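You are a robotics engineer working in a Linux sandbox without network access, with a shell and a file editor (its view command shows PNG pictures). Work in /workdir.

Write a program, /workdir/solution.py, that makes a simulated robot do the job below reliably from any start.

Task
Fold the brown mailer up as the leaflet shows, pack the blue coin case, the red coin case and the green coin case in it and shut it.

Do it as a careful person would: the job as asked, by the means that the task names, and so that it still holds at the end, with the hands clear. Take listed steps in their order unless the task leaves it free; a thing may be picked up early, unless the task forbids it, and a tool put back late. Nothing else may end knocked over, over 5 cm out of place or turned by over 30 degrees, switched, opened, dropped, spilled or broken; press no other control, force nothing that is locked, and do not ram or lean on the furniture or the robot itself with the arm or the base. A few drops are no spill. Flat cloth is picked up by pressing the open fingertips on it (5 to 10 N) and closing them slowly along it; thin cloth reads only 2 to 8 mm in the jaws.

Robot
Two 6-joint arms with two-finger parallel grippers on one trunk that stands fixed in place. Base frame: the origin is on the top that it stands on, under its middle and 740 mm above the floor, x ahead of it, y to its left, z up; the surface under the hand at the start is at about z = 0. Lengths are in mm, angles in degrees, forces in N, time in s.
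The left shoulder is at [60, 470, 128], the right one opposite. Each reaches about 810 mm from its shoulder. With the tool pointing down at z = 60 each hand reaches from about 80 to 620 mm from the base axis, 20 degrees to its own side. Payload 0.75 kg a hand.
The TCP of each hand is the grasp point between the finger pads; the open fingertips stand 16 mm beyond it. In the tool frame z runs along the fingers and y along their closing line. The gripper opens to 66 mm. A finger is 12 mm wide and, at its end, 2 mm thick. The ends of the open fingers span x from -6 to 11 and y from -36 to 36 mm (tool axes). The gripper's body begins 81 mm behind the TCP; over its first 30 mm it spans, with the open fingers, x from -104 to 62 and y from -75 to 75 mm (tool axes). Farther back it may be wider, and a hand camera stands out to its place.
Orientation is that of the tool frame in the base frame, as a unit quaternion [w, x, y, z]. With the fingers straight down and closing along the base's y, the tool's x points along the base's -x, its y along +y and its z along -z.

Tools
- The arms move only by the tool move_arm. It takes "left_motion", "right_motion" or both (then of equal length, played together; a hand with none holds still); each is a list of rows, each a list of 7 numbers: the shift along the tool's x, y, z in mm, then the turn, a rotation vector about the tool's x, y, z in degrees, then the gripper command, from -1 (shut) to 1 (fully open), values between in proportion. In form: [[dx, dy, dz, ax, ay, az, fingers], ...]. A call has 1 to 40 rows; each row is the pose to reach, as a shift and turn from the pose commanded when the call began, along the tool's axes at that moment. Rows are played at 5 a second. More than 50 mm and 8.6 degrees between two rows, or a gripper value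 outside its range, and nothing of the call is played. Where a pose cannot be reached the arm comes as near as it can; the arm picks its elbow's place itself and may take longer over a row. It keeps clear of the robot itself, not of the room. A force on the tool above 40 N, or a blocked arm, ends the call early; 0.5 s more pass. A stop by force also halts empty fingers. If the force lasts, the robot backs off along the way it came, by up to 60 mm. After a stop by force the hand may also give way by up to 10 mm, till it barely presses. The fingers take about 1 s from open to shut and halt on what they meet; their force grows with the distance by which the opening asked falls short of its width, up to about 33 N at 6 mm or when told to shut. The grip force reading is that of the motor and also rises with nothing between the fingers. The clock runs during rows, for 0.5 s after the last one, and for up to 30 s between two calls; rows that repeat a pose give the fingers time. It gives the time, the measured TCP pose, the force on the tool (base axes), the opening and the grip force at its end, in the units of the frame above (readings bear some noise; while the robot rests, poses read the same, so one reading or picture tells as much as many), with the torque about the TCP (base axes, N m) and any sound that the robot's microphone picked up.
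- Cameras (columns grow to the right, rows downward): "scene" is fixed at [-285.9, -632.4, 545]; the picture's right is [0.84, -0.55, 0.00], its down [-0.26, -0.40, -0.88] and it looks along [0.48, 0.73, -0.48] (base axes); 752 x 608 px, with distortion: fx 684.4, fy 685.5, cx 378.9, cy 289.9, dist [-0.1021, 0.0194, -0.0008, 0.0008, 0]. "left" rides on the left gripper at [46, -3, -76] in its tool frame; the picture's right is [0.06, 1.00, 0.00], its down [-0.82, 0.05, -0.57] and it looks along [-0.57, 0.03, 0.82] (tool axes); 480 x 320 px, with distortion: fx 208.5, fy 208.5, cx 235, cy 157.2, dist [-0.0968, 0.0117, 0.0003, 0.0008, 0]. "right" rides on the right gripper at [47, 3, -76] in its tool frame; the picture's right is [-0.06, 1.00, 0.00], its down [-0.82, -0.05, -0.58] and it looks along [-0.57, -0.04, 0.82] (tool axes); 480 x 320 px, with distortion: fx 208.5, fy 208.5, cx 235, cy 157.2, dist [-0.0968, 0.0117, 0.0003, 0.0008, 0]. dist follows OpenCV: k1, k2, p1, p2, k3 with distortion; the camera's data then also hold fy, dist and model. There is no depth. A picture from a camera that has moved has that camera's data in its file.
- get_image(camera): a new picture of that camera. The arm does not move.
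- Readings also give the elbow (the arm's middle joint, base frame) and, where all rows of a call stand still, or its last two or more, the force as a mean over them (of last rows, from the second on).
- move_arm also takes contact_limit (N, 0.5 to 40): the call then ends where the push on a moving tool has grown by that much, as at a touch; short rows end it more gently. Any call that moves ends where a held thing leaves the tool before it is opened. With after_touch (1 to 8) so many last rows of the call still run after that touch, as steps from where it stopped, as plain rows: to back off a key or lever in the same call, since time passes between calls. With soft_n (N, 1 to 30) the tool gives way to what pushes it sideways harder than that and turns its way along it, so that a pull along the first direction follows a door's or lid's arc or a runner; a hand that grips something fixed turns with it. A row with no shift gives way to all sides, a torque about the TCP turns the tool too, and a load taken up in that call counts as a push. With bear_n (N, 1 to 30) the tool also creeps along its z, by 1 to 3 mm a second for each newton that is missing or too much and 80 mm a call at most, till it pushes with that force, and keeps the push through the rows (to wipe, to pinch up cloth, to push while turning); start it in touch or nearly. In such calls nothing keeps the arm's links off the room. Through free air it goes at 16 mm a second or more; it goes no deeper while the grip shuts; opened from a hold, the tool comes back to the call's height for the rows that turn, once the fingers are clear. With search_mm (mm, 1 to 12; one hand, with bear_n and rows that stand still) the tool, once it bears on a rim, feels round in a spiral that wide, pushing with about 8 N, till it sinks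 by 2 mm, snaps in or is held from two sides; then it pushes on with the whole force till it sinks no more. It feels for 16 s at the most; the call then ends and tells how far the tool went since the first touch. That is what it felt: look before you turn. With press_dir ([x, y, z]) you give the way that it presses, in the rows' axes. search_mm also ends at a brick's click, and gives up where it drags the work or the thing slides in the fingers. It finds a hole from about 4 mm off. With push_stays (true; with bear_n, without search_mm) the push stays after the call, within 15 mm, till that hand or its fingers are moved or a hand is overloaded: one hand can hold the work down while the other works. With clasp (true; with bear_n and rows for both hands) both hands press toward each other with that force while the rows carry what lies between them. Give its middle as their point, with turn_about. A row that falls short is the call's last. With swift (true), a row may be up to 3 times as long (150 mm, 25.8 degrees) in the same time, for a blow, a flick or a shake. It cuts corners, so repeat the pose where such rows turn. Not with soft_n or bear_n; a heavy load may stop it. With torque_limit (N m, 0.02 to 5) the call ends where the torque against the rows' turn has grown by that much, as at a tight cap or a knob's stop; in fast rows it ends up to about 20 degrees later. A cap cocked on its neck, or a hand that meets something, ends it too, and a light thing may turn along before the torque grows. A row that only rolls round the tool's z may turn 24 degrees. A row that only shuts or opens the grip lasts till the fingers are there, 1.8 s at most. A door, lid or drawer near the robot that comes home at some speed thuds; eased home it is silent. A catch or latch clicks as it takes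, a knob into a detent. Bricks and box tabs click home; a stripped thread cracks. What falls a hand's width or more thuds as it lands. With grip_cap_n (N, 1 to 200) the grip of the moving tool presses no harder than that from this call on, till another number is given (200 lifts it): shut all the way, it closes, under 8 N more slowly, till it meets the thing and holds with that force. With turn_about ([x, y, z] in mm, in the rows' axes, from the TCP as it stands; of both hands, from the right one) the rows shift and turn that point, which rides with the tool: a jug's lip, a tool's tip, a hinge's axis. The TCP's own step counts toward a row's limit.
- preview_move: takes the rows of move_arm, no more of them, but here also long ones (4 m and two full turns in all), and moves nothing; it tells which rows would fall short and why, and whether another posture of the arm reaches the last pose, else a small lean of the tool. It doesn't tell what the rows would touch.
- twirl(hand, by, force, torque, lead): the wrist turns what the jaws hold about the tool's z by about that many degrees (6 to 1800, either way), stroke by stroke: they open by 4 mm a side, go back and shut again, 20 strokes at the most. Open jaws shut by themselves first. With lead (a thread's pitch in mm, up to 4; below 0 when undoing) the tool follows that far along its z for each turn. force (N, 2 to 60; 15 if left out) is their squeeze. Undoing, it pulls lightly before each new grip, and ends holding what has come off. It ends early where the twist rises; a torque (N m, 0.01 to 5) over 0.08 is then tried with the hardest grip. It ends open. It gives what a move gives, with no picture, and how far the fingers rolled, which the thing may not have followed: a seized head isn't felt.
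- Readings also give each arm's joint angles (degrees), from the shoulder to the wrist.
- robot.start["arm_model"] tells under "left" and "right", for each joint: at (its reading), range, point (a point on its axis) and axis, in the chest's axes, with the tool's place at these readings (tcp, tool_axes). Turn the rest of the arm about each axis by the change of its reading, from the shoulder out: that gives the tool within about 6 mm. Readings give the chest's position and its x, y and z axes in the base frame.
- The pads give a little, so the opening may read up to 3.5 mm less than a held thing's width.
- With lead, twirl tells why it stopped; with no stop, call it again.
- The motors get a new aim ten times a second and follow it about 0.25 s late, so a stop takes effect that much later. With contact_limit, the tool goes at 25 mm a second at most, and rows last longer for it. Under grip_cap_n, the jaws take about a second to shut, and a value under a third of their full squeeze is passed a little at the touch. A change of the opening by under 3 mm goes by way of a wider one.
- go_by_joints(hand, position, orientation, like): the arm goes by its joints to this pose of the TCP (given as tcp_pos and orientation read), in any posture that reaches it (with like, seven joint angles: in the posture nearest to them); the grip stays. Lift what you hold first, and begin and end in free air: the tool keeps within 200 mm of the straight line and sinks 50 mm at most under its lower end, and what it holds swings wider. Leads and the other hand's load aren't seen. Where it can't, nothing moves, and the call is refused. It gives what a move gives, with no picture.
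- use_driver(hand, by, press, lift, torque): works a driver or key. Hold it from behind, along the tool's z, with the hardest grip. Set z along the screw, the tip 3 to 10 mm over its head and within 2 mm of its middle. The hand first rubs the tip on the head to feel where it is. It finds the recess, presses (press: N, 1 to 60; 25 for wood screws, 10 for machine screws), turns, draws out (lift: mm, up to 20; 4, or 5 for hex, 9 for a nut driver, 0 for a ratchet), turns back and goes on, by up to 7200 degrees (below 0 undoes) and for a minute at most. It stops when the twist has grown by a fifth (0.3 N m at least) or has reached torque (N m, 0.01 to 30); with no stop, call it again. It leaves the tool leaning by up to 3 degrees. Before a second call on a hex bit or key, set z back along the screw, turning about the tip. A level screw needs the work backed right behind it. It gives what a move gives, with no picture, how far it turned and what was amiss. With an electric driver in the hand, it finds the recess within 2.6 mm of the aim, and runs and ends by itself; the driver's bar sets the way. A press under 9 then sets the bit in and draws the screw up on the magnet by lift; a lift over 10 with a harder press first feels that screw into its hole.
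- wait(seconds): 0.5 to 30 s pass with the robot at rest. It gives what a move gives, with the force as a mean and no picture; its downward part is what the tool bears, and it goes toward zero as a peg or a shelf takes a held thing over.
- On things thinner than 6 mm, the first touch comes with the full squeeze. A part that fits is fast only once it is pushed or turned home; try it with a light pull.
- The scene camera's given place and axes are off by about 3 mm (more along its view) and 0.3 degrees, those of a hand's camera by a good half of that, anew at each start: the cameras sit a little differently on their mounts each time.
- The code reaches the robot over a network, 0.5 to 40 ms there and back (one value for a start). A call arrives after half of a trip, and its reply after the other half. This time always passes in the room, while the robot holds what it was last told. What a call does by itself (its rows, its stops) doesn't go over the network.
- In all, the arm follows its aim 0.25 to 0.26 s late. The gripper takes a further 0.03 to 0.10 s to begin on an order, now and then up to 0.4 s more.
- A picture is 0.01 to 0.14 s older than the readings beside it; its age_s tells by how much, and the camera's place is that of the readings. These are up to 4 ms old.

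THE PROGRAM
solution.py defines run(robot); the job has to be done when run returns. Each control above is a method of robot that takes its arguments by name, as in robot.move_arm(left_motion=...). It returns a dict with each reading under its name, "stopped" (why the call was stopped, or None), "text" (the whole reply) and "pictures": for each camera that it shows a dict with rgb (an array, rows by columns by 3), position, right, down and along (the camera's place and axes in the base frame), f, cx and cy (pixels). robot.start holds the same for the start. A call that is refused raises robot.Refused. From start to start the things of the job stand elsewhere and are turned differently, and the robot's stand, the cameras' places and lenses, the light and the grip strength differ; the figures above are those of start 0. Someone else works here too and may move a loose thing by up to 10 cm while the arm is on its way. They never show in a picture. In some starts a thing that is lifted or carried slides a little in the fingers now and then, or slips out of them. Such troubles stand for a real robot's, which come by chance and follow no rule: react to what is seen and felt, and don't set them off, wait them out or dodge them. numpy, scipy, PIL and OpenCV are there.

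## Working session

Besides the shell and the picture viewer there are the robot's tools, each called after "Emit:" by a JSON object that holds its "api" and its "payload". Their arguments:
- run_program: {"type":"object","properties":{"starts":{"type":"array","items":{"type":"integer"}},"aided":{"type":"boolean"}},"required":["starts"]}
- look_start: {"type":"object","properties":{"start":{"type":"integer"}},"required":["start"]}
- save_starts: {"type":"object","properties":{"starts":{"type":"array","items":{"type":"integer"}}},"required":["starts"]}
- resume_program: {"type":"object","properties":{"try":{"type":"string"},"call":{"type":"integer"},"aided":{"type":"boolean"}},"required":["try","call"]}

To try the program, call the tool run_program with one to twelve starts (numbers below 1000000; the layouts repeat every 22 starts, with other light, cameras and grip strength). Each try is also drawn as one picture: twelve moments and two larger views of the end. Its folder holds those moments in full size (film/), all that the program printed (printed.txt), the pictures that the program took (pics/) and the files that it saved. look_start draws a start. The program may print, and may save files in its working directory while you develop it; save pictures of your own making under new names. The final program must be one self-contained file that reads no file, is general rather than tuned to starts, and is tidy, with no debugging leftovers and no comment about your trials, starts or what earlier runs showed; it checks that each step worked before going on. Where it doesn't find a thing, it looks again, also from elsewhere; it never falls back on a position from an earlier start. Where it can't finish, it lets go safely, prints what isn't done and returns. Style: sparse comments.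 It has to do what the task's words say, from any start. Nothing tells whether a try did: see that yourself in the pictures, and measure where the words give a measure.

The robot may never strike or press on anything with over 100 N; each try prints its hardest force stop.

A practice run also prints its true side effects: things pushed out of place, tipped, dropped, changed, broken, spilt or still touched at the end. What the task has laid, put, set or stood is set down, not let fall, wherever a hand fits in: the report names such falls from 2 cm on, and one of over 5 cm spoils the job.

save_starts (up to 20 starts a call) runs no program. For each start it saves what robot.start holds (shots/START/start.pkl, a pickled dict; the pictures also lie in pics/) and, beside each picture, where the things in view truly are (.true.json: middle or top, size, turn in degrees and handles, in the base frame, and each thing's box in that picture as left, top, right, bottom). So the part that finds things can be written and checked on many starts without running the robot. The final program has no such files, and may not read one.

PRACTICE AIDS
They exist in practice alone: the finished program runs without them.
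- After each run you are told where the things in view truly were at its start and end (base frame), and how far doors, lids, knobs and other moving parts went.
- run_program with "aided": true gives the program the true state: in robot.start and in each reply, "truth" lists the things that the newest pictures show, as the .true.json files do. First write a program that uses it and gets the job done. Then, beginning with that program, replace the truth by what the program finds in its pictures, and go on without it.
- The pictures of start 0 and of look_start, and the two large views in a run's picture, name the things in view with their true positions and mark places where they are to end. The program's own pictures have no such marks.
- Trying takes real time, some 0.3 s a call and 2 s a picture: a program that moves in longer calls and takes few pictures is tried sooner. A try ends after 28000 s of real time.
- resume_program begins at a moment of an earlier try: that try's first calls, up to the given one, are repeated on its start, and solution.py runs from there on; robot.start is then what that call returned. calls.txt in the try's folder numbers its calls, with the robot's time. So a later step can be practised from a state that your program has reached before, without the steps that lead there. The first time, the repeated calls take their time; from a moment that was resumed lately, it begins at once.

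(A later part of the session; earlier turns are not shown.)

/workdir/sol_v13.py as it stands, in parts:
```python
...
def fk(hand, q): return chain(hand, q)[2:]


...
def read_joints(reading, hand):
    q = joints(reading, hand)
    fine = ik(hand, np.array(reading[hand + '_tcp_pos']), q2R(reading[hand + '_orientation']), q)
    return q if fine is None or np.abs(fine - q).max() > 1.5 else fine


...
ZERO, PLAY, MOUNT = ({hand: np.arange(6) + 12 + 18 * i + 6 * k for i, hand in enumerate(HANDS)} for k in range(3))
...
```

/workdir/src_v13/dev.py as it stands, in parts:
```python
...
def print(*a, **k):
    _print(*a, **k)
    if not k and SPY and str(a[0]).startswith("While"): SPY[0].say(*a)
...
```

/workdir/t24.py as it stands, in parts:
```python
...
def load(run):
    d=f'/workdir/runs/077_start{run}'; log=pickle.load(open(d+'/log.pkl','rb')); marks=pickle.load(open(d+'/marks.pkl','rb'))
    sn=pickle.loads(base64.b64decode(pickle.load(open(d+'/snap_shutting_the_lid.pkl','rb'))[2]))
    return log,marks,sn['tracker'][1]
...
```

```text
truly, at the end (base frame, mm): brown mailer middle [203.0, 124.0, 2.0], turned -111.0 degrees; brown mailer back wall middle [256.0, 104.0, 31.0], turned to 87.7 degrees (shut 90.0, open 0.0); brown mailer lid middle [207.0, 123.0, 59.0], turned to 92.3 degrees (shut 90.0, open 0.0); brown mailer right back ear middle [202.0, 29.0, 30.0], turned to 89.5 degrees (shut 90.0, open 0.0); brown mailer right lid wing middle [178.0, 49.0, 38.0], turned to 96.9 degrees (shut 90.0, open 0.0); brown mailer right wall top middle [172.0, 40.0, 60.0], turned to 79.5 degrees (shut 90.0, open 0.0); brown mailer right inner wall middle [173.0, 44.0, 32.0], turned to 99.7 degrees (shut 90.0, open 0.0); brown mailer right outer wall middle [170.0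, 37.0, 31.0], turned to 89.6 degrees (shut 90.0, open 0.0); brown mailer left lid wing middle [234.0, 197.0, 38.0], turned to 97.5 degrees (shut 90.0, open 0.0); brown mailer left wall top middle [235.0, 209.0, 60.0], turned to 80.8 degrees (shut 90.0, open 0.0); brown mailer left inner wall middle [234.0, 205.0, 32.0], turned to 98.4 degrees (shut 90.0, open 0.0); brown mailer left outer wall middle [236.0, 212.0, 31.0], turned to 89.6 degrees (shut 90.0, open 0.0); brown mailer tuck flap middle [155.0, 142.0, 34.0], turned to 86.7 degrees (shut 90.0, open 0.0); brown mailer front wall middle [150.0, 144.0, 30.0], turned to 87.5 degrees (shut 90.0, open 0.0); red cloth middle [445.0, 179.0, 8.0], its own corners [[359.0, 364.0, 9.0], [382.0, -1.0, 1.0], [500.0, -13.0, 1.0], [490.0, 373.0, 2.0]], 50% lying open; grey goods tray middle [153.0, -144.0, 6.0], turned -88.0 degrees
truly, parts that move: brown mailer right inner wall turns from 90 (shut) to 0 (open) degrees: -0 at the start, -0 to 119.1 on the way, 99.7 at the end; brown mailer right back ear turns from 90 (shut) to 0 (open) degrees: -0 at the start, -31.7 to 155.4 on the way, 89.5 at the end; brown mailer right lid wing turns from 90 (shut) to 0 (open) degrees: -0 at the start, -1 to 167.7 on the way, 96.9 at the end; brown mailer right wall top turns from 90 (shut) to 0 (open) degrees: -0 at the start, -0.1 to 95.1 on the way, 79.5 at the end; brown mailer left lid wing turns from 90 (shut) to 0 (open) degrees: -0 at the start, -0 to 172 on the way, 97.5 at the end; brown mailer tuck flap turns from 90 (shut) to 0 (open) degrees: 0.1 at the start, -2.5 to 108.8 on the way, 86.7 at the end; brown mailer right outer wall turns from 90 (shut) to 0 (open) degrees: 0 at the start, -0.6 to 90.5 on the way, 89.6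 at the end; brown mailer lid turns from 90 (shut) to 0 (open) degrees: 0.3 at the start, -0 to 92.3 on the way, 92.3 at the end
The mailer is folded, packed and shut.

start 160: the program ran to its end; ended at 177 s after 114 calls; force stops 0; side effects: none; picture: runs/079_start160/film.png
truly, at the start (base frame, mm): brown mailer middle [57.0, 178.0, 2.0], turned -75.0 degrees; blue coin case middle [63.0, -183.0, 12.0], turned -89.0 degrees; red coin case middle [148.0, -186.0, 12.0], turned -97.0 degrees; green coin case middle [233.0, -189.0, 12.0], turned -86.0 degrees; red cloth middle [432.0, 130.0, 10.0], its own corners [[387.0, 323.0, 1.0], [374.0, -63.0, 1.0], [503.0, -63.0, 1.0], [478.0, 325.0, 2.0]], 41% lying open; brown mailer right lid wing middle [246.0, 122.0, 2.0], turned to 0.0 degrees (shut 90.0, open 0.0); brown mailer tuck flap middle [295.0, 243.0, 2.0], turned to -0.0 degrees (shut 90.0, open 0.0); brown tray middle [460.0, -230.0, 15.0], turned -90.0 degrees; brown mailer lid middle [219.0, 222.0, 2.0], turned to -0.0 degrees (shut 90.0, open 0.0); brown mailer right back ear middle [167.0, 89.0, 2.0], turned to 0.0 degrees (shut 90.0, open 0.0); grey goods tray middle [148.0, -186.0, 6.0], turned -92.0 degrees; brown mailer back wall middle [139.0, 200.0, 2.0], turned to -0.0 degrees (shut 90.0, open 0.0); leaflet middle [622.0, 152.0, 133.0], turned -94.0 degrees; brown mailer right wall top middle [98.0, 29.0, 2.0], turned to 0.0 degrees (shut 90.0, open 0.0); brown mailer right outer wall middle [89.0, 60.0, 2.0], turned to -0.0 degrees (shut 90.0, open 0.0); brown mailer right inner wall middle [106.0, -2.0, 2.0], turned to 0.0 degrees (shut 90.0, open 0.0)
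truly, at the end (base frame, mm): brown mailer middle [33.0, 225.0, 2.0], turned -82.0 degrees; blue coin case middle [63.0, -183.0, 12.0], turned -89.0 degrees; brown mailer inside top [37.0, 226.0, 3.0], turned -82.0 degrees; red coin case middle [148.0, -186.0, 12.0], turned -97.0 degrees; green coin case middle [233.0, -189.0, 12.0], turned -86.0 degrees; grey goods tray middle [148.0, -186.0, 6.0], turned -92.0 degrees; brown mailer front wall middle [-40.0, 215.0, 24.0], turned to 51.9 degrees (shut 90.0, open 0.0); brown mailer left front ear middle [-55.0, 328.0, 23.0], turned to 0.0 degrees (shut 90.0, open 0.0); brown mailer back wall middle [117.0, 237.0, 2.0], turned to -0.3 degrees (shut 90.0, open 0.0); brown mailer left outer wall middle [16.0, 346.0, 2.0], turned to 0.0 degrees (shut 90.0, open 0.0); brown mailer left back ear middle [99.0, 350.0, 2.0], turned to 0.0 degrees (shut 90.0, open 0.0); brown mailer left wall top middle [11.0, 378.0, 2.0], turned to -0.0 degrees (shut 90.0, open 0.0); brown mailer right inner wall middle [59.0, 40.0, 2.0], turned to 0.0 degrees (shut 90.0, open 0.0); brown tray middle [460.0, -230.0, 15.0], turned -90.0 degrees; brown mailer right front ear middle [-23.0, 102.0, 23.0], turned to -0.0 degrees (shut 90.0, open 0.0); brown mailer left inner wall middle [7.0, 410.0, 2.0], turned to -0.0 degrees (shut 90.0, open 0.0)
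truly, parts that move: brown mailer right lid wing turns from 90 (shut) to 0 (open) degrees: 0 at the start, 0 to 0.1 on the way, 0.1 at the end; brown mailer tuck flap turns from 90 (shut) to 0 (open) degrees: -0 at the start, -0 to -0 on the way, -0 at the end; brown mailer lid turns from 90 (shut) to 0 (open) degrees: -0 at the start, -0.1 to -0 on the way, -0 at the end; brown mailer right back ear turns from 90 (shut) to 0 (open) degrees: 0 at the start, 0 to 0.2 on the way, 0.2 at the end; brown mailer back wall turns from 90 (shut) to 0 (open) degrees: -0 at the start, -0.9 to 4 on the way, -0.3 at the end; brown mailer right wall top turns from 90 (shut) to 0 (open) degrees: 0 at the start, 0 to 0 on the way, 0 at the end; brown mailer right outer wall turns from 90 (shut) to 0 (open) degrees: -0 at the start, -0 to 0.7 on the way, 0.1 at the end; brown mailer right inner wall turns from 90 (shut) to 0 (open) degrees: 0 at the start, 0 to 0 on the way, 0 at the end
Letting go: the left hand did not get hold.
Letting go: the left hand did not get hold.
Letting go: the left hand did not get hold.
Letting go: the left hand did not get hold.
Not done: back wall, right back ear, upright back wall, right front ear, right wall, left back ear, left front ear, left wall, blue coin case, red coin case, green coin case, left wing, right wing, tuck, shutting the lid, putting the tray back

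start 161: the program ran to its end; ended at 584 s after 386 calls; force stops 0; side effects: none; picture: runs/079_start161/film.png
truly, at the start (base frame, mm): brown mailer middle [127.0, 150.0, 2.0], turned -85.0 degrees; blue coin case middle [214.0, -195.0, 12.0], turned 118.0 degrees; red coin case middle [137.0, -232.0, 12.0], turned 110.0 degrees; green coin case middle [60.0, -268.0, 12.0], turned 121.0 degrees; brown mailer right lid wing middle [305.0, 63.0, 2.0], turned to -0.0 degrees (shut 90.0, open 0.0); red cloth middle [432.0, 130.0, 10.0], its own corners [[385.0, 322.0, 1.0], [374.0, -62.0, 1.0], [503.0, -63.0, 1.0], [478.0, 325.0, 2.0]], 41% lying open; brown mailer tuck flap middle [373.0, 174.0, 3.0], turned to 0.1 degrees (shut 90.0, open 0.0); brown mailer lid middle [294.0, 166.0, 2.0], turned to 0.4 degrees (shut 90.0, open 0.0); brown mailer right back ear middle [221.0, 44.0, 2.0], turned to -0.0 degrees (shut 90.0, open 0.0); brown mailer back wall middle [212.0, 158.0, 2.0], turned to 0.2 degrees (shut 90.0, open 0.0); brown mailer left lid wing middle [285.0, 269.0, 2.0], turned to -0.0 degrees (shut 90.0, open 0.0); brown mailer right outer wall middle [139.0, 28.0, 2.0], turned to 0.0 degrees (shut 90.0, open 0.0); brown mailer right wall top middle [142.0, -4.0, 2.0], turned to -0.0 degrees (shut 90.0, open 0.0); brown mailer right inner wall middle [145.0, -35.0, 2.0], turned to -0.0 degrees (shut 90.0, open 0.0); leaflet middle [628.0, 137.0, 133.0], turned -90.0 degrees; brown mailer left back ear middle [199.0, 272.0, 2.0], turned to -0.0 degrees (shut 90.0, open 0.0)
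truly, at the end (base frame, mm): brown mailer middle [204.0, 126.0, 2.0], turned -108.0 degrees; brown mailer back wall middle [258.0, 108.0, 31.0], turned to 87.2 degrees (shut 90.0, open 0.0); brown mailer lid middle [208.0, 124.0, 59.0], turned to 93.2 degrees (shut 90.0, open 0.0); brown mailer right back ear middle [206.0, 30.0, 30.0], turned to 89.5 degrees (shut 90.0, open 0.0); brown mailer right lid wing middle [182.0, 49.0, 38.0], turned to 96.3 degrees (shut 90.0, open 0.0); brown mailer right wall top middle [175.0, 40.0, 60.0], turned to 79.0 degrees (shut 90.0, open 0.0); brown mailer right inner wall middle [177.0, 44.0, 32.0], turned to 100.1 degrees (shut 90.0, open 0.0); brown mailer right outer wall middle [174.0, 37.0, 31.0], turned to 89.6 degrees (shut 90.0, open 0.0); brown mailer left lid wing middle [233.0, 200.0, 38.0], turned to 97.3 degrees (shut 90.0, open 0.0); brown mailer left wall top middle [232.0, 211.0, 60.0], turned to 80.7 degrees (shut 90.0, open 0.0); brown mailer left inner wall middle [231.0, 208.0, 32.0], turned to 98.5 degrees (shut 90.0, open 0.0); brown mailer right front ear middle [144.0, 51.0, 30.0], turned to 89.5 degrees (shut 90.0, open 0.0); red cloth middle [446.0, 133.0, 10.0], its own corners [[376.0, 318.0, 1.0], [355.0, -36.0, 1.0], [501.0, -64.0, 1.0], [497.0, 325.0, 2.0]], 47% lying open; brown mailer left outer wall middle [233.0, 215.0, 31.0], turned to 89.6 degrees (shut 90.0, open 0.0); brown mailer tuck flap middle [155.0, 142.0, 33.0], turned to 85.6 degrees (shut 90.0, open 0.0); brown mailer front wall middle [150.0, 144.0, 30.0], turned to 86.9 degrees (shut 90.0, open 0.0)
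truly, parts that move: brown mailer right lid wing turns from 90 (shut) to 0 (open) degrees: -0 at the start, -0.1 to 166.7 on the way, 96.3 at the end; brown mailer tuck flap turns from 90 (shut) to 0 (open) degrees: 0.1 at the start, -0 to 106.5 on the way, 85.6 at the end; brown mailer lid turns from 90 (shut) to 0 (open) degrees: 0.4 at the start, -0.1 to 93.2 on the way, 93.2 at the end; brown mailer right back ear turns from 90 (shut) to 0 (open) degrees: -0 at the start, -28.3 to 151.9 on the way, 89.5 at the end; brown mailer back wall turns from 90 (shut) to 0 (open) degrees: 0.2 at the start, -0 to 148.3 on the way, 87.2 at the end; brown mailer left lid wing turns from 90 (shut) to 0 (open) degrees: -0 at the start, -0 to 172 on the way, 97.3 at the end; brown mailer right outer wall turns from 90 (shut) to 0 (open) degrees: 0 at the start, -0.1 to 90.6 on the way, 89.6 at the end; brown mailer right wall top turns from 90 (shut) to 0 (open) degrees: -0 at the start, -0.1 to 92 on the way, 79 at the end
The mailer is folded, packed and shut.

start 162: the program ran to its end; ended at 555 s after 350 calls; force stops 0; side effects: none; picture: runs/079_start162/film.png
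truly, at the start (base frame, mm): brown mailer middle [64.0, 169.0, 2.0], turned -109.0 degrees; blue coin case middle [147.0, -106.0, 12.0], turned -176.0 degrees; brown mailer inside top [67.0, 168.0, 3.0], turned -109.0 degrees; red coin case middle [148.0, -191.0, 12.0], turned 176.0 degrees; green coin case middle [149.0, -276.0, 12.0], turned -173.0 degrees; brown mailer tuck flap middle [298.0, 91.0, 2.0], turned to -0.0 degrees (shut 90.0, open 0.0); red cloth middle [432.0, 180.0, 10.0], its own corners [[387.0, 373.0, 1.0], [374.0, -12.0, 1.0], [503.0, -13.0, 1.0], [478.0, 375.0, 2.0]], 41% lying open; brown mailer lid middle [222.0, 116.0, 2.0], turned to -0.0 degrees (shut 90.0, open 0.0); brown mailer right lid wing middle [190.0, 18.0, 2.0], turned to 0.0 degrees (shut 90.0, open 0.0); brown mailer left lid wing middle [256.0, 214.0, 2.0], turned to 0.0 degrees (shut 90.0, open 0.0); brown tray middle [460.0, -180.0, 15.0], turned -90.0 degrees; grey goods tray middle [148.0, -191.0, 6.0], turned -179.0 degrees; brown mailer back wall middle [144.0, 142.0, 2.0], turned to -0.0 degrees (shut 90.0, open 0.0); leaflet middle [620.0, 178.0, 133.0], turned -92.0 degrees; brown mailer right back ear middle [106.0, 34.0, 2.0], turned to 0.0 degrees (shut 90.0, open 0.0); brown mailer left back ear middle [179.0, 251.0, 2.0], turned to 0.0 degrees (shut 90.0, open 0.0)
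truly, at the end (base frame, mm): brown mailer back wall middle [256.0, 105.0, 31.0], turned to 87.8 degrees (shut 90.0, open 0.0); brown mailer lid middle [206.0, 122.0, 59.0], turned to 92.8 degrees (shut 90.0, open 0.0); brown mailer right back ear middle [204.0, 27.0, 30.0], turned to 89.5 degrees (shut 90.0, open 0.0); brown mailer right lid wing middle [180.0, 47.0, 38.0], turned to 97.3 degrees (shut 90.0, open 0.0); brown mailer right wall top middle [174.0, 38.0, 60.0], turned to 79.4 degrees (shut 90.0, open 0.0); brown mailer right inner wall middle [175.0, 41.0, 32.0], turned to 99.8 degrees (shut 90.0, open 0.0); brown mailer right outer wall middle [173.0, 34.0, 31.0], turned to 89.6 degrees (shut 90.0, open 0.0); brown mailer left lid wing middle [231.0, 197.0, 38.0], turned to 97.6 degrees (shut 90.0, open 0.0); brown mailer left wall top middle [232.0, 208.0, 60.0], turned to 80.2 degrees (shut 90.0, open 0.0); brown mailer left inner wall middle [230.0, 205.0, 32.0], turned to 99.0 degrees (shut 90.0, open 0.0); brown mailer left outer wall middle [233.0, 211.0, 31.0], turned to 89.6 degrees (shut 90.0, open 0.0); brown mailer tuck flap middle [154.0, 139.0, 33.0], turned to 86.2 degrees (shut 90.0, open 0.0); brown mailer front wall middle [149.0, 141.0, 30.0], turned to 87.0 degrees (shut 90.0, open 0.0); red cloth middle [432.0, 180.0, 10.0], its own corners [[387.0, 373.0, 1.0], [374.0, -12.0, 1.0], [503.0, -13.0, 1.0], [478.0, 375.0, 2.0]], 41% lying open; brown tray middle [460.0, -180.0, 15.0], turned -90.0 degrees; grey goods tray middle [148.0, -191.0, 6.0], turned -179.0 degrees
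truly, parts that move: brown mailer tuck flap turns from 90 (shut) to 0 (open) degrees: -0 at the start, -0.1 to 110.5 on the way, 86.2 at the end; brown mailer lid turns from 90 (shut) to 0 (open) degrees: -0 at the start, -0 to 92.8 on the way, 92.8 at the end; brown mailer right lid wing turns from 90 (shut) to 0 (open) degrees: 0 at the start, -0.9 to 168.2 on the way, 97.3 at the end; brown mailer left lid wing turns from 90 (shut) to 0 (open) degrees: 0 at the start, 0 to 168.8 on the way, 97.6 at the end; brown mailer back wall turns from 90 (shut) to 0 (open) degrees: -0 at the start, -0 to 148.3 on the way, 87.8 at the end; brown mailer right back ear turns from 90 (shut) to 0 (open) degrees: 0 at the start, -28 to 156.3 on the way, 89.5 at the end; brown mailer left back ear turns from 90 (shut) to 0 (open) degrees: 0 at the start, -11.7 to 165.6 on the way, 89.6 at the end; brown mailer left outer wall turns from 90 (shut) to 0 (open) degrees: -0 at the start, -0 to 90.6 on the way, 89.6 at the end
The mailer is folded, packed and shut.

start 163: the program ran to its end; ended at 579 s after 377 calls; force stops 0; side effects: none; picture: runs/079_start163/film.png
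truly, at the start (base frame, mm): brown mailer middle [106.0, 166.0, 2.0], turned -75.0 degrees; blue coin case middle [59.0, -151.0, 12.0], turned -88.0 degrees; red coin case middle [144.0, -153.0, 12.0], turned -96.0 degrees; green coin case middle [229.0, -154.0, 12.0], turned -85.0 degrees; brown mailer lid middle [268.0, 208.0, 2.0], turned to -0.0 degrees (shut 90.0, open 0.0); brown mailer tuck flap middle [344.0, 228.0, 2.0], turned to -0.0 degrees (shut 90.0, open 0.0); brown mailer right lid wing middle [294.0, 109.0, 2.0], turned to 0.0 degrees (shut 90.0, open 0.0); brown mailer right inner wall middle [152.0, -14.0, 2.0], turned to 0.0 degrees (shut 90.0, open 0.0); grey goods tray middle [144.0, -153.0, 6.0], turned -91.0 degrees; red cloth middle [432.0, 130.0, 10.0], its own corners [[387.0, 323.0, 1.0], [374.0, -62.0, 1.0], [503.0, -63.0, 1.0], [478.0, 325.0, 2.0]], 41% lying open; brown mailer right back ear middle [215.0, 77.0, 2.0], turned to 0.0 degrees (shut 90.0, open 0.0); brown mailer right wall top middle [144.0, 16.0, 2.0], turned to 0.0 degrees (shut 90.0, open 0.0); brown mailer back wall middle [187.0, 188.0, 2.0], turned to -0.0 degrees (shut 90.0, open 0.0); brown mailer right outer wall middle [136.0, 48.0, 2.0], turned to -0.0 degrees (shut 90.0, open 0.0); brown mailer left lid wing middle [242.0, 309.0, 2.0], turned to 0.0 degrees (shut 90.0, open 0.0); brown mailer left back ear middle [157.0, 298.0, 2.0], turned to 0.0 degrees (shut 90.0, open 0.0)
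truly, at the end (base frame, mm): brown mailer middle [205.0, 124.0, 2.0], turned -109.0 degrees; brown mailer back wall middle [259.0, 106.0, 31.0], turned to 87.2 degrees (shut 90.0, open 0.0); brown mailer lid middle [209.0, 123.0, 59.0], turned to 93.3 degrees (shut 90.0, open 0.0); brown mailer right back ear middle [206.0, 29.0, 30.0], turned to 89.5 degrees (shut 90.0, open 0.0); brown mailer right lid wing middle [183.0, 49.0, 38.0], turned to 97.8 degrees (shut 90.0, open 0.0); brown mailer right wall top middle [176.0, 39.0, 60.0], turned to 77.6 degrees (shut 90.0, open 0.0); brown mailer right inner wall middle [177.0, 43.0, 32.0], turned to 101.5 degrees (shut 90.0, open 0.0); brown mailer right outer wall middle [175.0, 36.0, 31.0], turned to 89.6 degrees (shut 90.0, open 0.0); brown mailer left lid wing middle [235.0, 198.0, 38.0], turned to 97.3 degrees (shut 90.0, open 0.0); brown mailer left wall top middle [235.0, 210.0, 60.0], turned to 79.7 degrees (shut 90.0, open 0.0); brown mailer left inner wall middle [234.0, 206.0, 32.0], turned to 99.4 degrees (shut 90.0, open 0.0); brown mailer left outer wall middle [236.0, 213.0, 31.0], turned to 89.6 degrees (shut 90.0, open 0.0); red cloth middle [448.0, 130.0, 10.0], its own corners [[407.0, 314.0, 1.0], [367.0, -47.0, 1.0], [502.0, -63.0, 1.0], [498.0, 323.0, 2.0]], 38% lying open; brown mailer tuck flap middle [157.0, 141.0, 33.0], turned to 85.6 degrees (shut 90.0, open 0.0); brown mailer front wall middle [152.0, 143.0, 30.0], turned to 86.9 degrees (shut 90.0, open 0.0); grey goods tray middle [144.0, -153.0, 6.0], turned -91.0 degrees
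truly, parts that move: brown mailer lid turns from 90 (shut) to 0 (open) degrees: -0 at the start, -0.1 to 93.3 on the way, 93.3 at the end; brown mailer tuck flap turns from 90 (shut) to 0 (open) degrees: -0 at the start, -0 to 105.8 on the way, 85.6 at the end; brown mailer right lid wing turns from 90 (shut) to 0 (open) degrees: 0 at the start, -1.6 to 169.2 on the way, 97.8 at the end; brown mailer right inner wall turns from 90 (shut) to 0 (open) degrees: 0 at the start, 0 to 118.2 on the way, 101.5 at the end; brown mailer right back ear turns from 90 (shut) to 0 (open) degrees: 0 at the start, -27.8 to 155.2 on the way, 89.5 at the end; brown mailer right wall top turns from 90 (shut) to 0 (open) degrees: 0 at the start, 0 to 92.5 on the way, 77.6 at the end; brown mailer back wall turns from 90 (shut) to 0 (open) degrees: -0 at the start, -0 to 147.9 on the way, 87.2 at the end; brown mailer right outer wall turns from 90 (shut) to 0 (open) degrees: -0 at the start, -0.1 to 90.5 on the way, 89.6 at the end
The mailer is folded, packed and shut.

start 164: the program ran to its end; ended at 596 s after 377 calls; force stops 0; side effects: none; picture: runs/079_start164/film.png
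truly, at the start (base frame, mm): brown mailer middle [60.0, 206.0, 2.0], turned -62.0 degrees; blue coin case middle [221.0, -246.0, 12.0], turned 7.0 degrees; brown mailer inside top [64.0, 208.0, 3.0], turned -62.0 degrees; red coin case middle [215.0, -161.0, 12.0], turned -1.0 degrees; green coin case middle [209.0, -76.0, 12.0], turned 10.0 degrees; grey goods tray middle [215.0, -161.0, 6.0], turned 4.0 degrees; full nickel tube middle [415.0, 413.0, 42.0], turned 90.0 degrees; brown mailer right inner wall middle [147.0, 41.0, 2.0], turned to 0.0 degrees (shut 90.0, open 0.0); brown mailer tuck flap middle [278.0, 321.0, 2.0], turned to -0.0 degrees (shut 90.0, open 0.0); brown mailer right wall top middle [132.0, 69.0, 2.0], turned to 0.0 degrees (shut 90.0, open 0.0); white push cap middle [350.0, 413.0, 7.0], turned 90.0 degrees; brown mailer right lid wing middle [257.0, 193.0, 2.0], turned to 0.0 degrees (shut 90.0, open 0.0); red cloth middle [432.0, 130.0, 10.0], its own corners [[387.0, 323.0, 1.0], [374.0, -62.0, 1.0], [503.0, -63.0, 1.0], [478.0, 325.0, 2.0]], 41% lying open; full nickel tube middle [415.0, 475.0, 42.0], turned 90.0 degrees; brown mailer right back ear middle [187.0, 144.0, 2.0], turned to 0.0 degrees (shut 90.0, open 0.0); brown mailer right outer wall middle [117.0, 98.0, 2.0], turned to -0.0 degrees (shut 90.0, open 0.0)
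truly, at the end (base frame, mm): brown mailer middle [223.0, 111.0, 2.0], turned -110.0 degrees; brown mailer back wall middle [276.0, 92.0, 31.0], turned to 87.9 degrees (shut 90.0, open 0.0); brown mailer lid middle [226.0, 110.0, 58.0], turned to 93.8 degrees (shut 90.0, open 0.0); brown mailer right back ear middle [222.0, 15.0, 30.0], turned to 89.5 degrees (shut 90.0, open 0.0); brown mailer right lid wing middle [199.0, 35.0, 37.0], turned to 96.2 degrees (shut 90.0, open 0.0); brown mailer right wall top middle [192.0, 26.0, 60.0], turned to 78.9 degrees (shut 90.0, open 0.0); brown mailer right inner wall middle [193.0, 30.0, 32.0], turned to 100.3 degrees (shut 90.0, open 0.0); brown mailer right outer wall middle [191.0, 23.0, 31.0], turned to 89.6 degrees (shut 90.0, open 0.0); red cloth middle [432.0, 130.0, 10.0], its own corners [[387.0, 323.0, 1.0], [374.0, -62.0, 1.0], [503.0, -63.0, 1.0], [478.0, 325.0, 2.0]], 41% lying open; brown mailer left lid wing middle [253.0, 184.0, 37.0], turned to 97.6 degrees (shut 90.0, open 0.0); brown mailer left wall top middle [254.0, 196.0, 60.0], turned to 80.2 degrees (shut 90.0, open 0.0); brown mailer left inner wall middle [252.0, 192.0, 32.0], turned to 99.0 degrees (shut 90.0, open 0.0); brown mailer left outer wall middle [255.0, 199.0, 31.0], turned to 89.6 degrees (shut 90.0, open 0.0); brown mailer tuck flap middle [175.0, 129.0, 31.0], turned to 85.3 degrees (shut 90.0, open 0.0); brown mailer front wall middle [170.0, 130.0, 30.0], turned to 87.6 degrees (shut 90.0, open 0.0); grey goods tray middle [215.0, -161.0, 6.0], turned 4.0 degrees
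truly, parts that move: brown mailer right inner wall turns from 90 (shut) to 0 (open) degrees: 0 at the start, 0 to 118.2 on the way, 100.3 at the end; brown mailer tuck flap turns from 90 (shut) to 0 (open) degrees: -0 at the start, -0 to 101.3 on the way, 85.3 at the end; brown mailer right wall top turns from 90 (shut) to 0 (open) degrees: 0 at the start, 0 to 92.3 on the way, 78.9 at the end; brown mailer right lid wing turns from 90 (shut) to 0 (open) degrees: 0 at the start, -0.1 to 167.3 on the way, 96.2 at the end; brown mailer right back ear turns from 90 (shut) to 0 (open) degrees: 0 at the start, -25.3 to 154.3 on the way, 89.5 at the end; brown mailer right outer wall turns from 90 (shut) to 0 (open) degrees: -0 at the start, -0.1 to 90.5 on the way, 89.6 at the end; brown mailer back wall turns from 90 (shut) to 0 (open) degrees: -0 at the start, -0.1 to 147 on the way, 87.9 at the end; brown mailer left back ear turns from 90 (shut) to 0 (open) degrees: 0 at the start, -9.9 to 156.5 on the way, 89.7 at the end
Letting go: the tuck has met the front wall.
The mailer is folded, packed and shut.

start 165: the program ran to its end; ended at 563 s after 362 calls; force stops 0; side effects: none; picture: runs/079_start165/film.png
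truly, at the start (base frame, mm): brown mailer middle [106.0, 201.0, 2.0], turned -98.0 degrees; blue coin case middle [196.0, -172.0, 12.0], turned 132.0 degrees; brown mailer inside top [110.0, 200.0, 3.0], turned -98.0 degrees; red coin case middle [129.0, -225.0, 12.0], turned 124.0 degrees; green coin case middle [63.0, -278.0, 12.0], turned 135.0 degrees; brown mailer tuck flap middle [351.0, 168.0, 2.0], turned to -0.0 degrees (shut 90.0, open 0.0); brown tray middle [460.0, -230.0, 15.0], turned -90.0 degrees; red cloth middle [432.0, 130.0, 10.0], its own corners [[387.0, 323.0, 1.0], [374.0, -63.0, 1.0], [503.0, -63.0, 1.0], [478.0, 325.0, 2.0]], 41% lying open; brown mailer right lid wing middle [259.0, 76.0, 2.0], turned to 0.0 degrees (shut 90.0, open 0.0); brown mailer lid middle [272.0, 178.0, 2.0], turned to -0.0 degrees (shut 90.0, open 0.0); brown mailer right back ear middle [173.0, 76.0, 2.0], turned to 0.0 degrees (shut 90.0, open 0.0); brown mailer back wall middle [190.0, 189.0, 2.0], turned to -0.0 degrees (shut 90.0, open 0.0); brown mailer left lid wing middle [287.0, 281.0, 2.0], turned to 0.0 degrees (shut 90.0, open 0.0); leaflet middle [623.0, 136.0, 133.0], turned -86.0 degrees; brown mailer left back ear middle [204.0, 303.0, 2.0], turned to 0.0 degrees (shut 90.0, open 0.0); brown mailer right outer wall middle [90.0, 79.0, 2.0], turned to -0.0 degrees (shut 90.0, open 0.0)
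truly, at the end (base frame, mm): brown mailer middle [202.0, 126.0, 2.0], turned -108.0 degrees; brown mailer back wall middle [256.0, 108.0, 31.0], turned to 87.7 degrees (shut 90.0, open 0.0); brown mailer lid middle [206.0, 125.0, 59.0], turned to 93.1 degrees (shut 90.0, open 0.0); brown mailer right back ear middle [204.0, 30.0, 30.0], turned to 89.5 degrees (shut 90.0, open 0.0); brown mailer right lid wing middle [180.0, 49.0, 38.0], turned to 97.0 degrees (shut 90.0, open 0.0); brown mailer right wall top middle [174.0, 40.0, 60.0], turned to 78.4 degrees (shut 90.0, open 0.0); brown mailer right inner wall middle [175.0, 44.0, 32.0], turned to 100.8 degrees (shut 90.0, open 0.0); brown mailer right outer wall middle [173.0, 37.0, 31.0], turned to 89.6 degrees (shut 90.0, open 0.0); brown mailer left lid wing middle [230.0, 200.0, 38.0], turned to 97.0 degrees (shut 90.0, open 0.0); brown mailer left wall top middle [230.0, 212.0, 60.0], turned to 79.7 degrees (shut 90.0, open 0.0); brown mailer left inner wall middle [229.0, 208.0, 32.0], turned to 99.5 degrees (shut 90.0, open 0.0); red cloth middle [443.0, 128.0, 10.0], its own corners [[359.0, 276.0, 2.0], [367.0, -50.0, 1.0], [501.0, -64.0, 1.0], [483.0, 324.0, 2.0]], 37% lying open; brown mailer left outer wall middle [231.0, 215.0, 31.0], turned to 89.6 degrees (shut 90.0, open 0.0); brown mailer tuck flap middle [153.0, 142.0, 32.0], turned to 85.9 degrees (shut 90.0, open 0.0); brown mailer front wall middle [148.0, 144.0, 30.0], turned to 87.4 degrees (shut 90.0, open 0.0); white push cap middle [350.0, 412.0, 7.0], turned 90.0 degrees
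truly, parts that move: brown mailer tuck flap turns from 90 (shut) to 0 (open) degrees: -0 at the start, -0.2 to 104.6 on the way, 85.9 at the end; brown mailer right lid wing turns from 90 (shut) to 0 (open) degrees: 0 at the start, 0 to 167.8 on the way, 97 at the end; brown mailer lid turns from 90 (shut) to 0 (open) degrees: -0 at the start, -0 to 93.1 on the way, 93.1 at the end; brown mailer right back ear turns from 90 (shut) to 0 (open) degrees: 0 at the start, -29.6 to 148.3 on the way, 89.5 at the end; brown mailer back wall turns from 90 (shut) to 0 (open) degrees: -0 at the start, -0 to 148.7 on the way, 87.7 at the end; brown mailer left lid wing turns from 90 (shut) to 0 (open) degrees: 0 at the start, 0 to 172 on the way, 97 at the end; brown mailer left back ear turns from 90 (shut) to 0 (open) degrees: 0 at the start, -12.4 to 157 on the way, 89.5 at the end; brown mailer right outer wall turns from 90 (shut) to 0 (open) degrees: -0 at the start, -1.5 to 90.5 on the way, 89.6 at the end
The mailer is folded, packed and shut.
```

View /workdir/runs/079_start160/film.png

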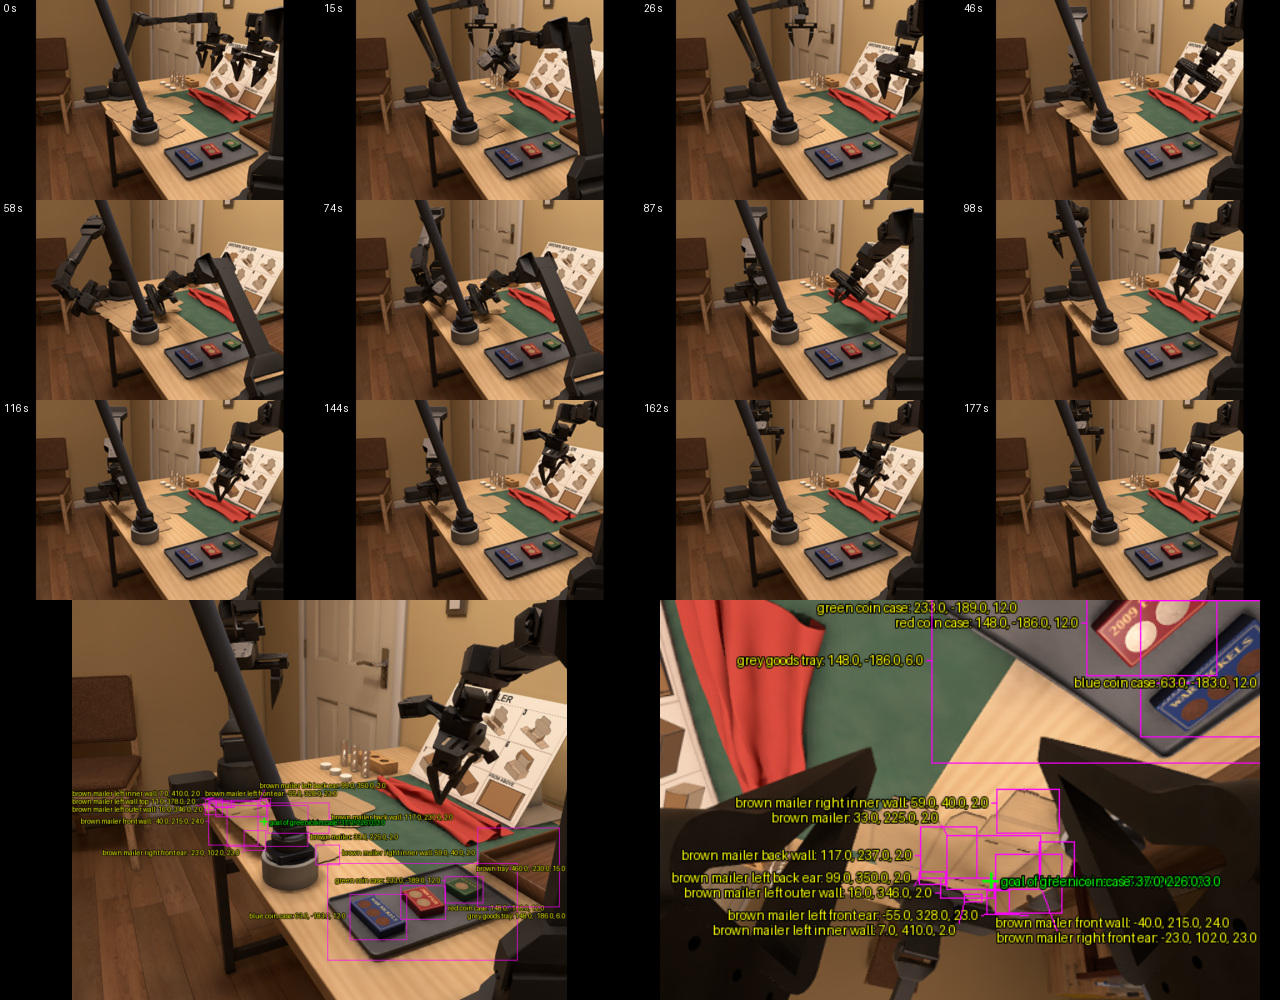

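```bash
cd /workdir; ls runs/079_start160 runs/079_start160/pics | tr '\n' ' '; sed -n 20,75p runs/079_start160/calls.txt | cut -c1-200; grep -h -A12 "== front_wall" runs/077_start138/notes.txt | cut -c1-220; grep -h "touch right" runs/078*/notes.txt | awk '{print $3,$4,$NF}' | tr '\n' ';'
```

```text
runs/079_start160: calls.txt film film.png pics printed.txt solution.py  runs/079_start160/pics: 000_left.json 000_left.png 000_right.json 000_right.png 000_scene.json 000_scene.png 004_left.json 004_left.png 007_left.json 007_left.png 010_right.json 010_right.png 013_right.json 013_right.png 017_right.json 017_right.png 020_right.json 020_right.png 022_right.json 022_right.png 026_left.json 026_left.png 028_left.json 028_left.png 031_left.json 031_left.png 038_left.json 038_left.png 056_right.json 056_right.png 057_left.json 057_left.png 065_left.json 065_left.png 066_right.json 066_right.png 071_left.json 071_left.png 086_left.json 086_left.png 090_left.json 090_left.png 104_left.json 104_left.png 108_left.json 108_left.png 122_left.json 122_left.png 126_left.json 126_left.png 20 34.9 s move_arm
21 34.9 s get_image
22 37.0 s move_arm
23 37.0 s get_image
24 40.5 s move_arm
25 40.6 s get_image
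26 42.6 s move_arm
27 43.3 s move_arm
28 44.1 s move_arm
29 44.8 s move_arm
30 46.1 s move_arm
31 46.2 s get_image
32 47.2 s move_arm
33 49.7 s move_arm
34 52.7 s move_arm
35 53.4 s move_arm
36 54.1 s move_arm
37 54.9 s move_arm
38 55.6 s move_arm
39 56.3 s move_arm
40 57.0 s move_arm
41 57.8 s move_arm
42 58.5 s move_arm
43 59.2 s move_arm
44 60.0 s move_arm
45 60.9 s move_arm
46 61.6 s move_arm
47 61.6 s get_image
48 61.7 s get_image
49 64.6 s move_arm
50 67.7 s move_arm
51 74.3 s wait
52 76.3 s move_arm
53 78.1 s move_arm
54 78.2 s get_image
55 78.2 s get_image
56 80.6 s move_arm
57 82.9 s move_arm
58 84.2 s move_arm
59 84.3 s get_image
60 85.5 s move_arm
61 87.0 s move_arm
62 88.0 s move_arm
63 89.5 s move_arm
64 91.5 s move_arm
65 93.0 s move_arm
66 94.5 s move_arm
67 96.4 s go_by_joints
68 98.1 s move_arm
69 99.6 s go_by_joints
70 101.1 s move_arm
71 101.1 s get_image
72 110.0 s move_arm
73 112.5 s move_arm
74 112.5 s get_image
75 113.9 s move_arm
== front_wall 21 34.7 57
[23] lay_out<front_wall [56 181 15] d[-0.6 3.4 0.4] q=167/0.67 
      touch left 1.3 0.5 [-0.1  3.9 13. ]
[30] lay_out<front_wall [23 221 14] d[-0.6 4.1 0.1] | l miss[4.3 -1.6 0.1] F[2 -9 11] g0.0 q=130/0.67 
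      touch right 6.9 -8.5 [ 2.2  2.1 14.7]
[47] front_wall [16 221 14] d[-2.6 1.5 0.4] | r miss[-1.2 -0.5 4.1] F[2 -3 18] g0.1 q=228/0.61 
[49] begun [16 221 14] d[-3.6 0.5 0.4] tilt 3 back=3 front=10 | l miss[0.1 2 -2.1] F[-9 -4 -6] g50.5 | r miss[-0.9 -0.1 4.7] F[2 -1 22] g0.1
[52] front held [16 221 14] d[-6.6 -2.5 2.4] back=0 front=139 Lfe=-8 Rfe=-8 | l miss[-1 1.6 1.6] F[-4 0 9] g25.7 | r miss[1.3 0.7 3.8] F[2 2 18] g0.1
[56] check<front_wall [19 224 13] d[-4.3 0.9 0.7] front=81 Lfe=-1 Rfe=-1 q=222/0.63  30 18 20
== back_wall 58 80.1 142
[60] to_back_station<back_wall<press_back [19 223 12] d[-2.5 2.4 0.4] q=181/0.65 
[65] to_back_station<back_wall<press_back [55 194 21] d[-2.7 2.8 0.4] tilt 1 front=89 q=101/0.70 
      touch right 1.1 -4.0 [ 1.1 -1.   8.1]
6.9 -8.5 11.7];1.6 -4.0 8.5];1.7 -5.5 10.6];0.4 -5.5 7.9];2.4 -4.0 9.4];2.0 -4.0 ];0.9 -4.0 7.1];0.8 -5.5 ];-1.6 -7.0 11.1];-1.6 -7.0 7.5];2.9 -4.0 7.6];-0.0 -2.5 7.5];3.4 -2.5 ];3.4 -2.5 10.1];2.1 -2.5 9.1];1.8 0.5 8.6];3.3 -4.0 7.7];0.6 -5.5 8.3];3.6 2.0 17.2];5.0 -1.0 8.2];3.4 -4.0 9.8];0.3 -1.0 13.1];-0.3 -4.0 ];-1.7 -7.0 7.4];3.3 3.5 8.1];3.5 2.0 9.9];2.3 -5.5 7.7];1.2 -2.5 7.2];0.9 0.5 7.9];-3.2 -8.5 7.6];-0.6 -5.5 8.7];
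```

```bash
cd /workdir; cat > t25.py <<'EOF'
import pickle,sys,numpy as np,importlib.util
np.set_printoptions(precision=1,suppress=True,linewidth=200)
spec=importlib.util.spec_from_file_location('S','/workdir/sol_v13.py'); S=importlib.util.module_from_spec(spec); spec.loader.exec_module(S)
run,a,b=sys.argv[1],int(sys.argv[2]),int(sys.argv[3])
d='/workdir/runs/'+run; log=pickle.load(open(d+'/log.pkl','rb')); marks=pickle.load(open(d+'/marks.pkl','rb'))
for n in range(a,b):
    k,kw,r=log[n]
    if k=='get_image': print(n,'img',kw['camera']); continue
    x=[m[2] for m in marks if m[0]<=n][-1]
    out=[]
    for h in S.HANDS:
        if h+'_motion' in kw or k=='wait':
            q=S.read_joints(r,h); p,R=S.fk(h,q+x[S.ZERO[h]])
            out+=[h[0],p+R@S.TIP,'F',np.array(r[h+'_ft_force']),'g',r[h+'_finger_gap'],'q',q,'elbow',np.array(r[h+'_elbow']).round()]
    print(n,k,*out)
for m in marks:
    if a-12<=m[0]<=b and m[3]: print(m[0],m[1],m[2][:6],'Rzero',m[2][S.ZERO['right']],'Lzero',m[2][S.ZERO['left']])
EOF
python3 t25.py 078_start138 31 66; grep -A9 "== front_wall" runs/078_start1{40,44,47,53}/notes.txt -h | cut -c1-200
```

```text
31 move_arm l [ 32.2 242.1  11.9] F [ 0.1 -1.  -6.3] g 0.0 q [108.2 -10.3 144.9 -17.8  43.1 -45.1] elbow [ 58. 466. 433.]
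32 move_arm l [-92.9 219.8  50.9] F [5.4 5.1 0.7] g 50.1 q [137.2  26.5 100.3 -23.9  97.4  67.4] elbow [-77. 346. 372.]
33 move_arm r [ 52.  196.4  10.2] F [ -1.5 -11.5   3.1] g 0.2 q [82.5 52.7 55.6 36.5 47.2 53.2] elbow [  97. -198.  261.]
34 move_arm r [ 52.1 197.2  10.1] F [-0.7 -9.   3.8] g 0.2 q [82.6 52.7 55.7 36.5 46.9 53.2] elbow [  96. -197.  262.]
35 move_arm r [ 52.2 198.6  10. ] F [1.7 1.8 5.5] g 0.2 q [82.6 52.7 55.8 36.9 46.4 52.7] elbow [  96. -197.  262.]
36 move_arm r [ 51.9 199.    9.9] F [2.  2.4 6.6] g 0.2 q [82.6 52.8 55.8 37.1 46.2 52.6] elbow [  96. -197.  262.]
37 move_arm r [ 51.9 199.1   9.9] F [ 0.6 -6.9  7.1] g 0.2 q [82.6 52.8 55.8 37.3 46.2 52.2] elbow [  96. -197.  262.]
38 move_arm r [ 51.5 199.3   9.8] F [2.6 2.1 9.6] g 0.2 q [82.5 52.8 56.  37.9 46.  51.7] elbow [  96. -197.  262.]
39 move_arm r [ 51.3 199.7   9.8] F [ 2.4  1.6 10.8] g 0.2 q [82.6 52.8 56.1 38.  45.8 51.7] elbow [  96. -197.  262.]
40 move_arm r [ 51.2 200.    9.8] F [-0.8 -5.8 11.1] g 0.2 q [82.5 52.7 56.4 38.4 45.4 51.4] elbow [  96. -197.  262.]
41 move_arm r [ 51.2 200.    9.9] F [ 0.8 -7.6 10. ] g 0.2 q [82.5 52.7 56.4 38.4 45.5 51.4] elbow [  96. -197.  262.]
42 move_arm r [ 51.2 199.9   9.9] F [ 1.1 -8.6 11.7] g 0.2 q [82.6 52.7 56.4 38.3 45.4 51.5] elbow [  96. -197.  262.]
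43 move_arm r [ 51.3 195.    9.8] F [2.5 5.8 4.8] g 0.2 q [82.6 52.3 56.4 36.7 46.9 53.3] elbow [  95. -200.  264.]
44 move_arm r [ 50.8 194.8   9.7] F [ 0.8 -3.1 10.9] g 0.2 q [82.6 52.2 56.8 37.  46.6 52.9] elbow [  95. -200.  264.]
45 img right
46 img left
47 move_arm l [-68.2 230.3  26.7] F [-6.7 -5.9 -5.2] g 50.3 q [134.1  20.7 110.9 -23.1  85.5  66.8] elbow [-54. 353. 387.]
48 img left
49 move_arm l [ -0.7 247.   34. ] F [-6.6  1.5 10.7] g 26.0 q [123.3   3.4 128.7 -23.2  71.   58.2] elbow [ 17. 406. 425.]
50 wait l [  0.5 247.4  33.3] F [-3.7  0.3 11.9] g 26.6 q [123.2   3.5 128.9 -23.4  70.9  58.2] elbow [ 17. 406. 425.] r [ 60.5 192.3   7.5] F [ 5.7 -0.9 10.3] g 0.2 q [81.7 52.2 56.6 36.4 46.6 52.8] elbow [  98. -198.  266.]
51 img left
52 move_arm l [-40.6 236.4  52.1] F [ 4.3  4.8 -0.4] g 29.1 q [128.2   6.2 120.4 -20.8  77.6  60.4] elbow [  4. 396. 417.]
53 move_arm l [-51.  195.3  85.1] F [-0.9  0.2 -3.1] g 33.2 q [119.8   1.  115.1 -13.8  74.1  48.2] elbow [ 28. 411. 428.]
54 img left
55 img right
56 move_arm r [ 49.1 193.4  14.8] F [ 0.8 -0.4 -3.6] g 0.2 q [82.7 51.8 55.8 36.  47.6 53.9] elbow [  96. -200.  267.]
57 move_arm r [213.5  20.   89.2] F [ 4.3  8.5 -1.1] g 0.2 q [63.9 18.6 95.6 29.2 44.5 16.8] elbow [ 128. -333.  393.]
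58 move_arm l [-40.2 264.2  71.5] F [-3.1 -5.9 -0.1] g 33.2 q [115.7 -17.3 135.9  -2.5  60.8  32.8] elbow [ 74. 498. 434.]
59 img left
60 move_arm l [-42.  268.   29.9] F [ 0.7 -0.8  3.6] g 33.2 q [116.3 -12.3 140.9  -2.1  50.9  32.4] elbow [ 63. 475. 433.]
61 move_arm l [-38.7 268.6  29.8] F [ 6.  5. 23.] g 7.4 q [116.1 -12.4 141.   -2.8  51.3  32.4] elbow [ 63. 475. 433.]
62 img scene
63 img left
64 img right
65 move_arm r [213.7  18.5  88.6] F [ 4.1  8.5 -0.9] g 20.5 q [63.9 18.4 96.1 29.4 44.1 16.5] elbow [ 129. -331.  395.]
19 free_of_cloth [ 56.  180.9  -0.2   0.1   0.   15.4] Rzero [-0.8 -0.4  0.2  3.4  0.5 -2.8] Lzero [-0.3 -0.2  0.2  1.8  0.8 -0.3]
23 lay_out<front_wall [ 56.7 181.7   0.2   0.1   0.2  15.4] Rzero [-0.9 -0.4  0.2  3.3  0.5 -2.8] Lzero [-0.3 -0.2  0.3  1.7  0.8 -0.3]
30 lay_out<front_wall [ 22.3 221.2   0.4  -0.3   0.2  14.2] Rzero [-0.8 -0.4  0.2  3.4  0.5 -2.7] Lzero [-0.3 -0.1  0.2  1.8  0.9 -0.4]
46 front_wall [ 15.8 222.6   0.5  -0.    0.1  14.2] Rzero [-0.7 -0.5  0.9  3.7  0.5 -2.7] Lzero [-0.1  0.1  0.2  2.3  0.4 -0.1]
55 check<front_wall [ 28.1 227.5   0.3   0.1   0.1   7.2] Rzero [-0.8 -0.5  1.   4.   0.4 -3. ] Lzero [0.  0.1 0.2 2.4 0.4 0.3]
59 to_back_station<back_wall<press_back [ 27.9 228.4   0.1   0.2   0.1   6.6] Rzero [-0.9 -0.5  1.   4.   0.4 -3. ] Lzero [0.  0.2 0.2 2.3 0.4 0.3]
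== front_wall 21 35.0 42
[23] lay_out<front_wall [63 173 -18] d[-0.6 3.8 0.8] q=164/0.66 
      touch left -0.3 -1.0 [-0.7  1.3  9.1]
[31] lay_out<front_wall [24 202 -19] d[-0.5 3.8 0.4] | l miss[3.8 2.7 0.2] F[6 -5 11] g0.1 q=110/0.62 
      touch right 1.7 -5.5 [ 2.5  2.8 10.6]
[44] front_wall [22 199 -19] d[-0.6 -0.7 0 ] q=205/0.58 
[46] begun [22 199 -19] d[-0.6 -0.7 0 ] tilt 2 back=2 front=13 | l miss[-1.6 0.4 -2.2] F[-6 -7 -7] g51.0 | r miss[-1.8 1.1 0.8] F[-1 6 17] g0.0
[49] front held [22 199 -19] d[-1.6 1.3 0 ] back=0 front=142 Lfe=-15 Rfe=-15 | l miss[-2 -0.1 1.8] F[-5 1 9] g26.3 | r miss[-0.2 0.4 -0.1] F[-1 7 16] g0.0
[53] check<front_wall [24 198 -19] d[-0.2 -0.2 -0 ] front=83 Lfe=-1 Rfe=-1 q=221/0.62  36 26 24
== back_wall 55 78.1 101
--
== front_wall 19 33.0 36
[21] lay_out<front_wall [93 261 27] d[2.8 2.7 0.6] q=166/0.59 
      touch left 1.4 0.5 [-0.6  3.6 14.7]
[28] lay_out<front_wall [27 226 24] d[4.4 -0.1 1.2] | l miss[6.7 -0.1 0.3] F[9 5 14] g0.0 q=114/0.66 
      touch right 2.4 -4.0 [1.1 0.6 9.4]
[40] front_wall [23 227 24] d[2.5 1.6 0.7] q=256/0.60 
[42] begun [23 227 24] d[2.5 1.6 0.7] tilt 3 back=2 front=13 | l miss[-0.1 0.3 -1.8] F[-10 -4 -5] g51.0 | r miss[-0.1 2 0.8] F[2 3 18] g0.1
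[45] front held [23 227 24] d[-0.5 0.6 2.7] back=0 front=141 Lfe=-13 Rfe=-13 | l miss[-0.9 -0.6 3 ] F[-5 -0 10] g25.8 | r miss[1.7 0.3 -0.4] F[5 4 17] g0.1
[49] check<front_wall [25 227 22] d[1.5 1.3 1.3] front=82 Lfe=-0!-3 Rfe=-0 q=250/0.62  38 33 28
== back_wall 51 74.4 94
--
== front_wall 19 33.3 39
[21] lay_out<front_wall [65 177 -12] d[5.7 -1.5 -0.6] q=167/0.63 
      touch left 1.0 0.5 [1.1 0.5 9.2]
[28] lay_out<front_wall [31 206 -12] d[5 -1.2 -0.1] | l miss[4.9 0.9 0.2] F[8 -5 11] g0.1 q=129/0.64 
      touch right 2.9 -4.0 [ 1.4 -2.7  7.6]
[40] front_wall [24 207 -12] d[1.4 -4 0.2] q=219/0.56 
[42] begun [24 207 -12] d[1.4 -3 0.2] tilt 3 back=3 front=11 | l miss[-0.6 -0 -2.3] F[-6 -5 -5] g50.9 | r miss[-1.2 0.9 0.7] F[1 9 17] g0.0
[45] front held [24 207 -12] d[-0.6 -2 0.2] back=0 front=143 Lfe=-18 Rfe=-18 | l miss[-1.7 -1.4 2 ] F[-5 -1 11] g25.4 | r miss[1 -0.2 -0.3] F[1 7 16] g0.0
[49] check<front_wall [27 206 -12] d[1.5 -3.4 -0.2] front=83 Lfe=-5 Rfe=-5 q=228/0.65  39 23 23
== back_wall 51 75.3 95
--
== front_wall 19 32.6 37
[21] lay_out<front_wall [89 196 -18] d[-5.7 -0.2 -0.9] q=168/0.68 
      touch left 0.5 0.5 [-1.2 -0.6  8.5]
[28] lay_out<front_wall [18 205 -18] d[-4.7 0.3 -0.7] | l miss[3.7 4.5 -0.2] F[6 9 15] g0.1 q=127/0.67 
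      touch right -3.2 -8.5 [ 0.1 -6.7  7.6]
[43] front_wall [16 206 -18] d[-5 -1.4 -0.9] q=211/0.59 
[45] begun [16 206 -18] d[-5 -1.4 -0.9] tilt 1 front=19 | l miss[-0.7 0.6 -1.4] F[-7 -9 -7] g50.5 | r miss[-2.1 -0.9 0.2] F[1 -1 20] g0.0
[48] front held [16 206 -18] d[-5 -1.4 -0.9] front=145 Lfe=-24 Rfe=-24 | l miss[-2.4 -0.2 1.4] F[-6 -1 10] g25.6 | r miss[-1.5 -1.3 -0.2] F[1 4 18] g0.0
[52] check<front_wall [16 205 -18] d[-5.2 -1.7 -0.7] front=84 Lfe=-9!-2 Rfe=-9!-6 q=213/0.63  35 24 19
== back_wall 54 76.7 100
```

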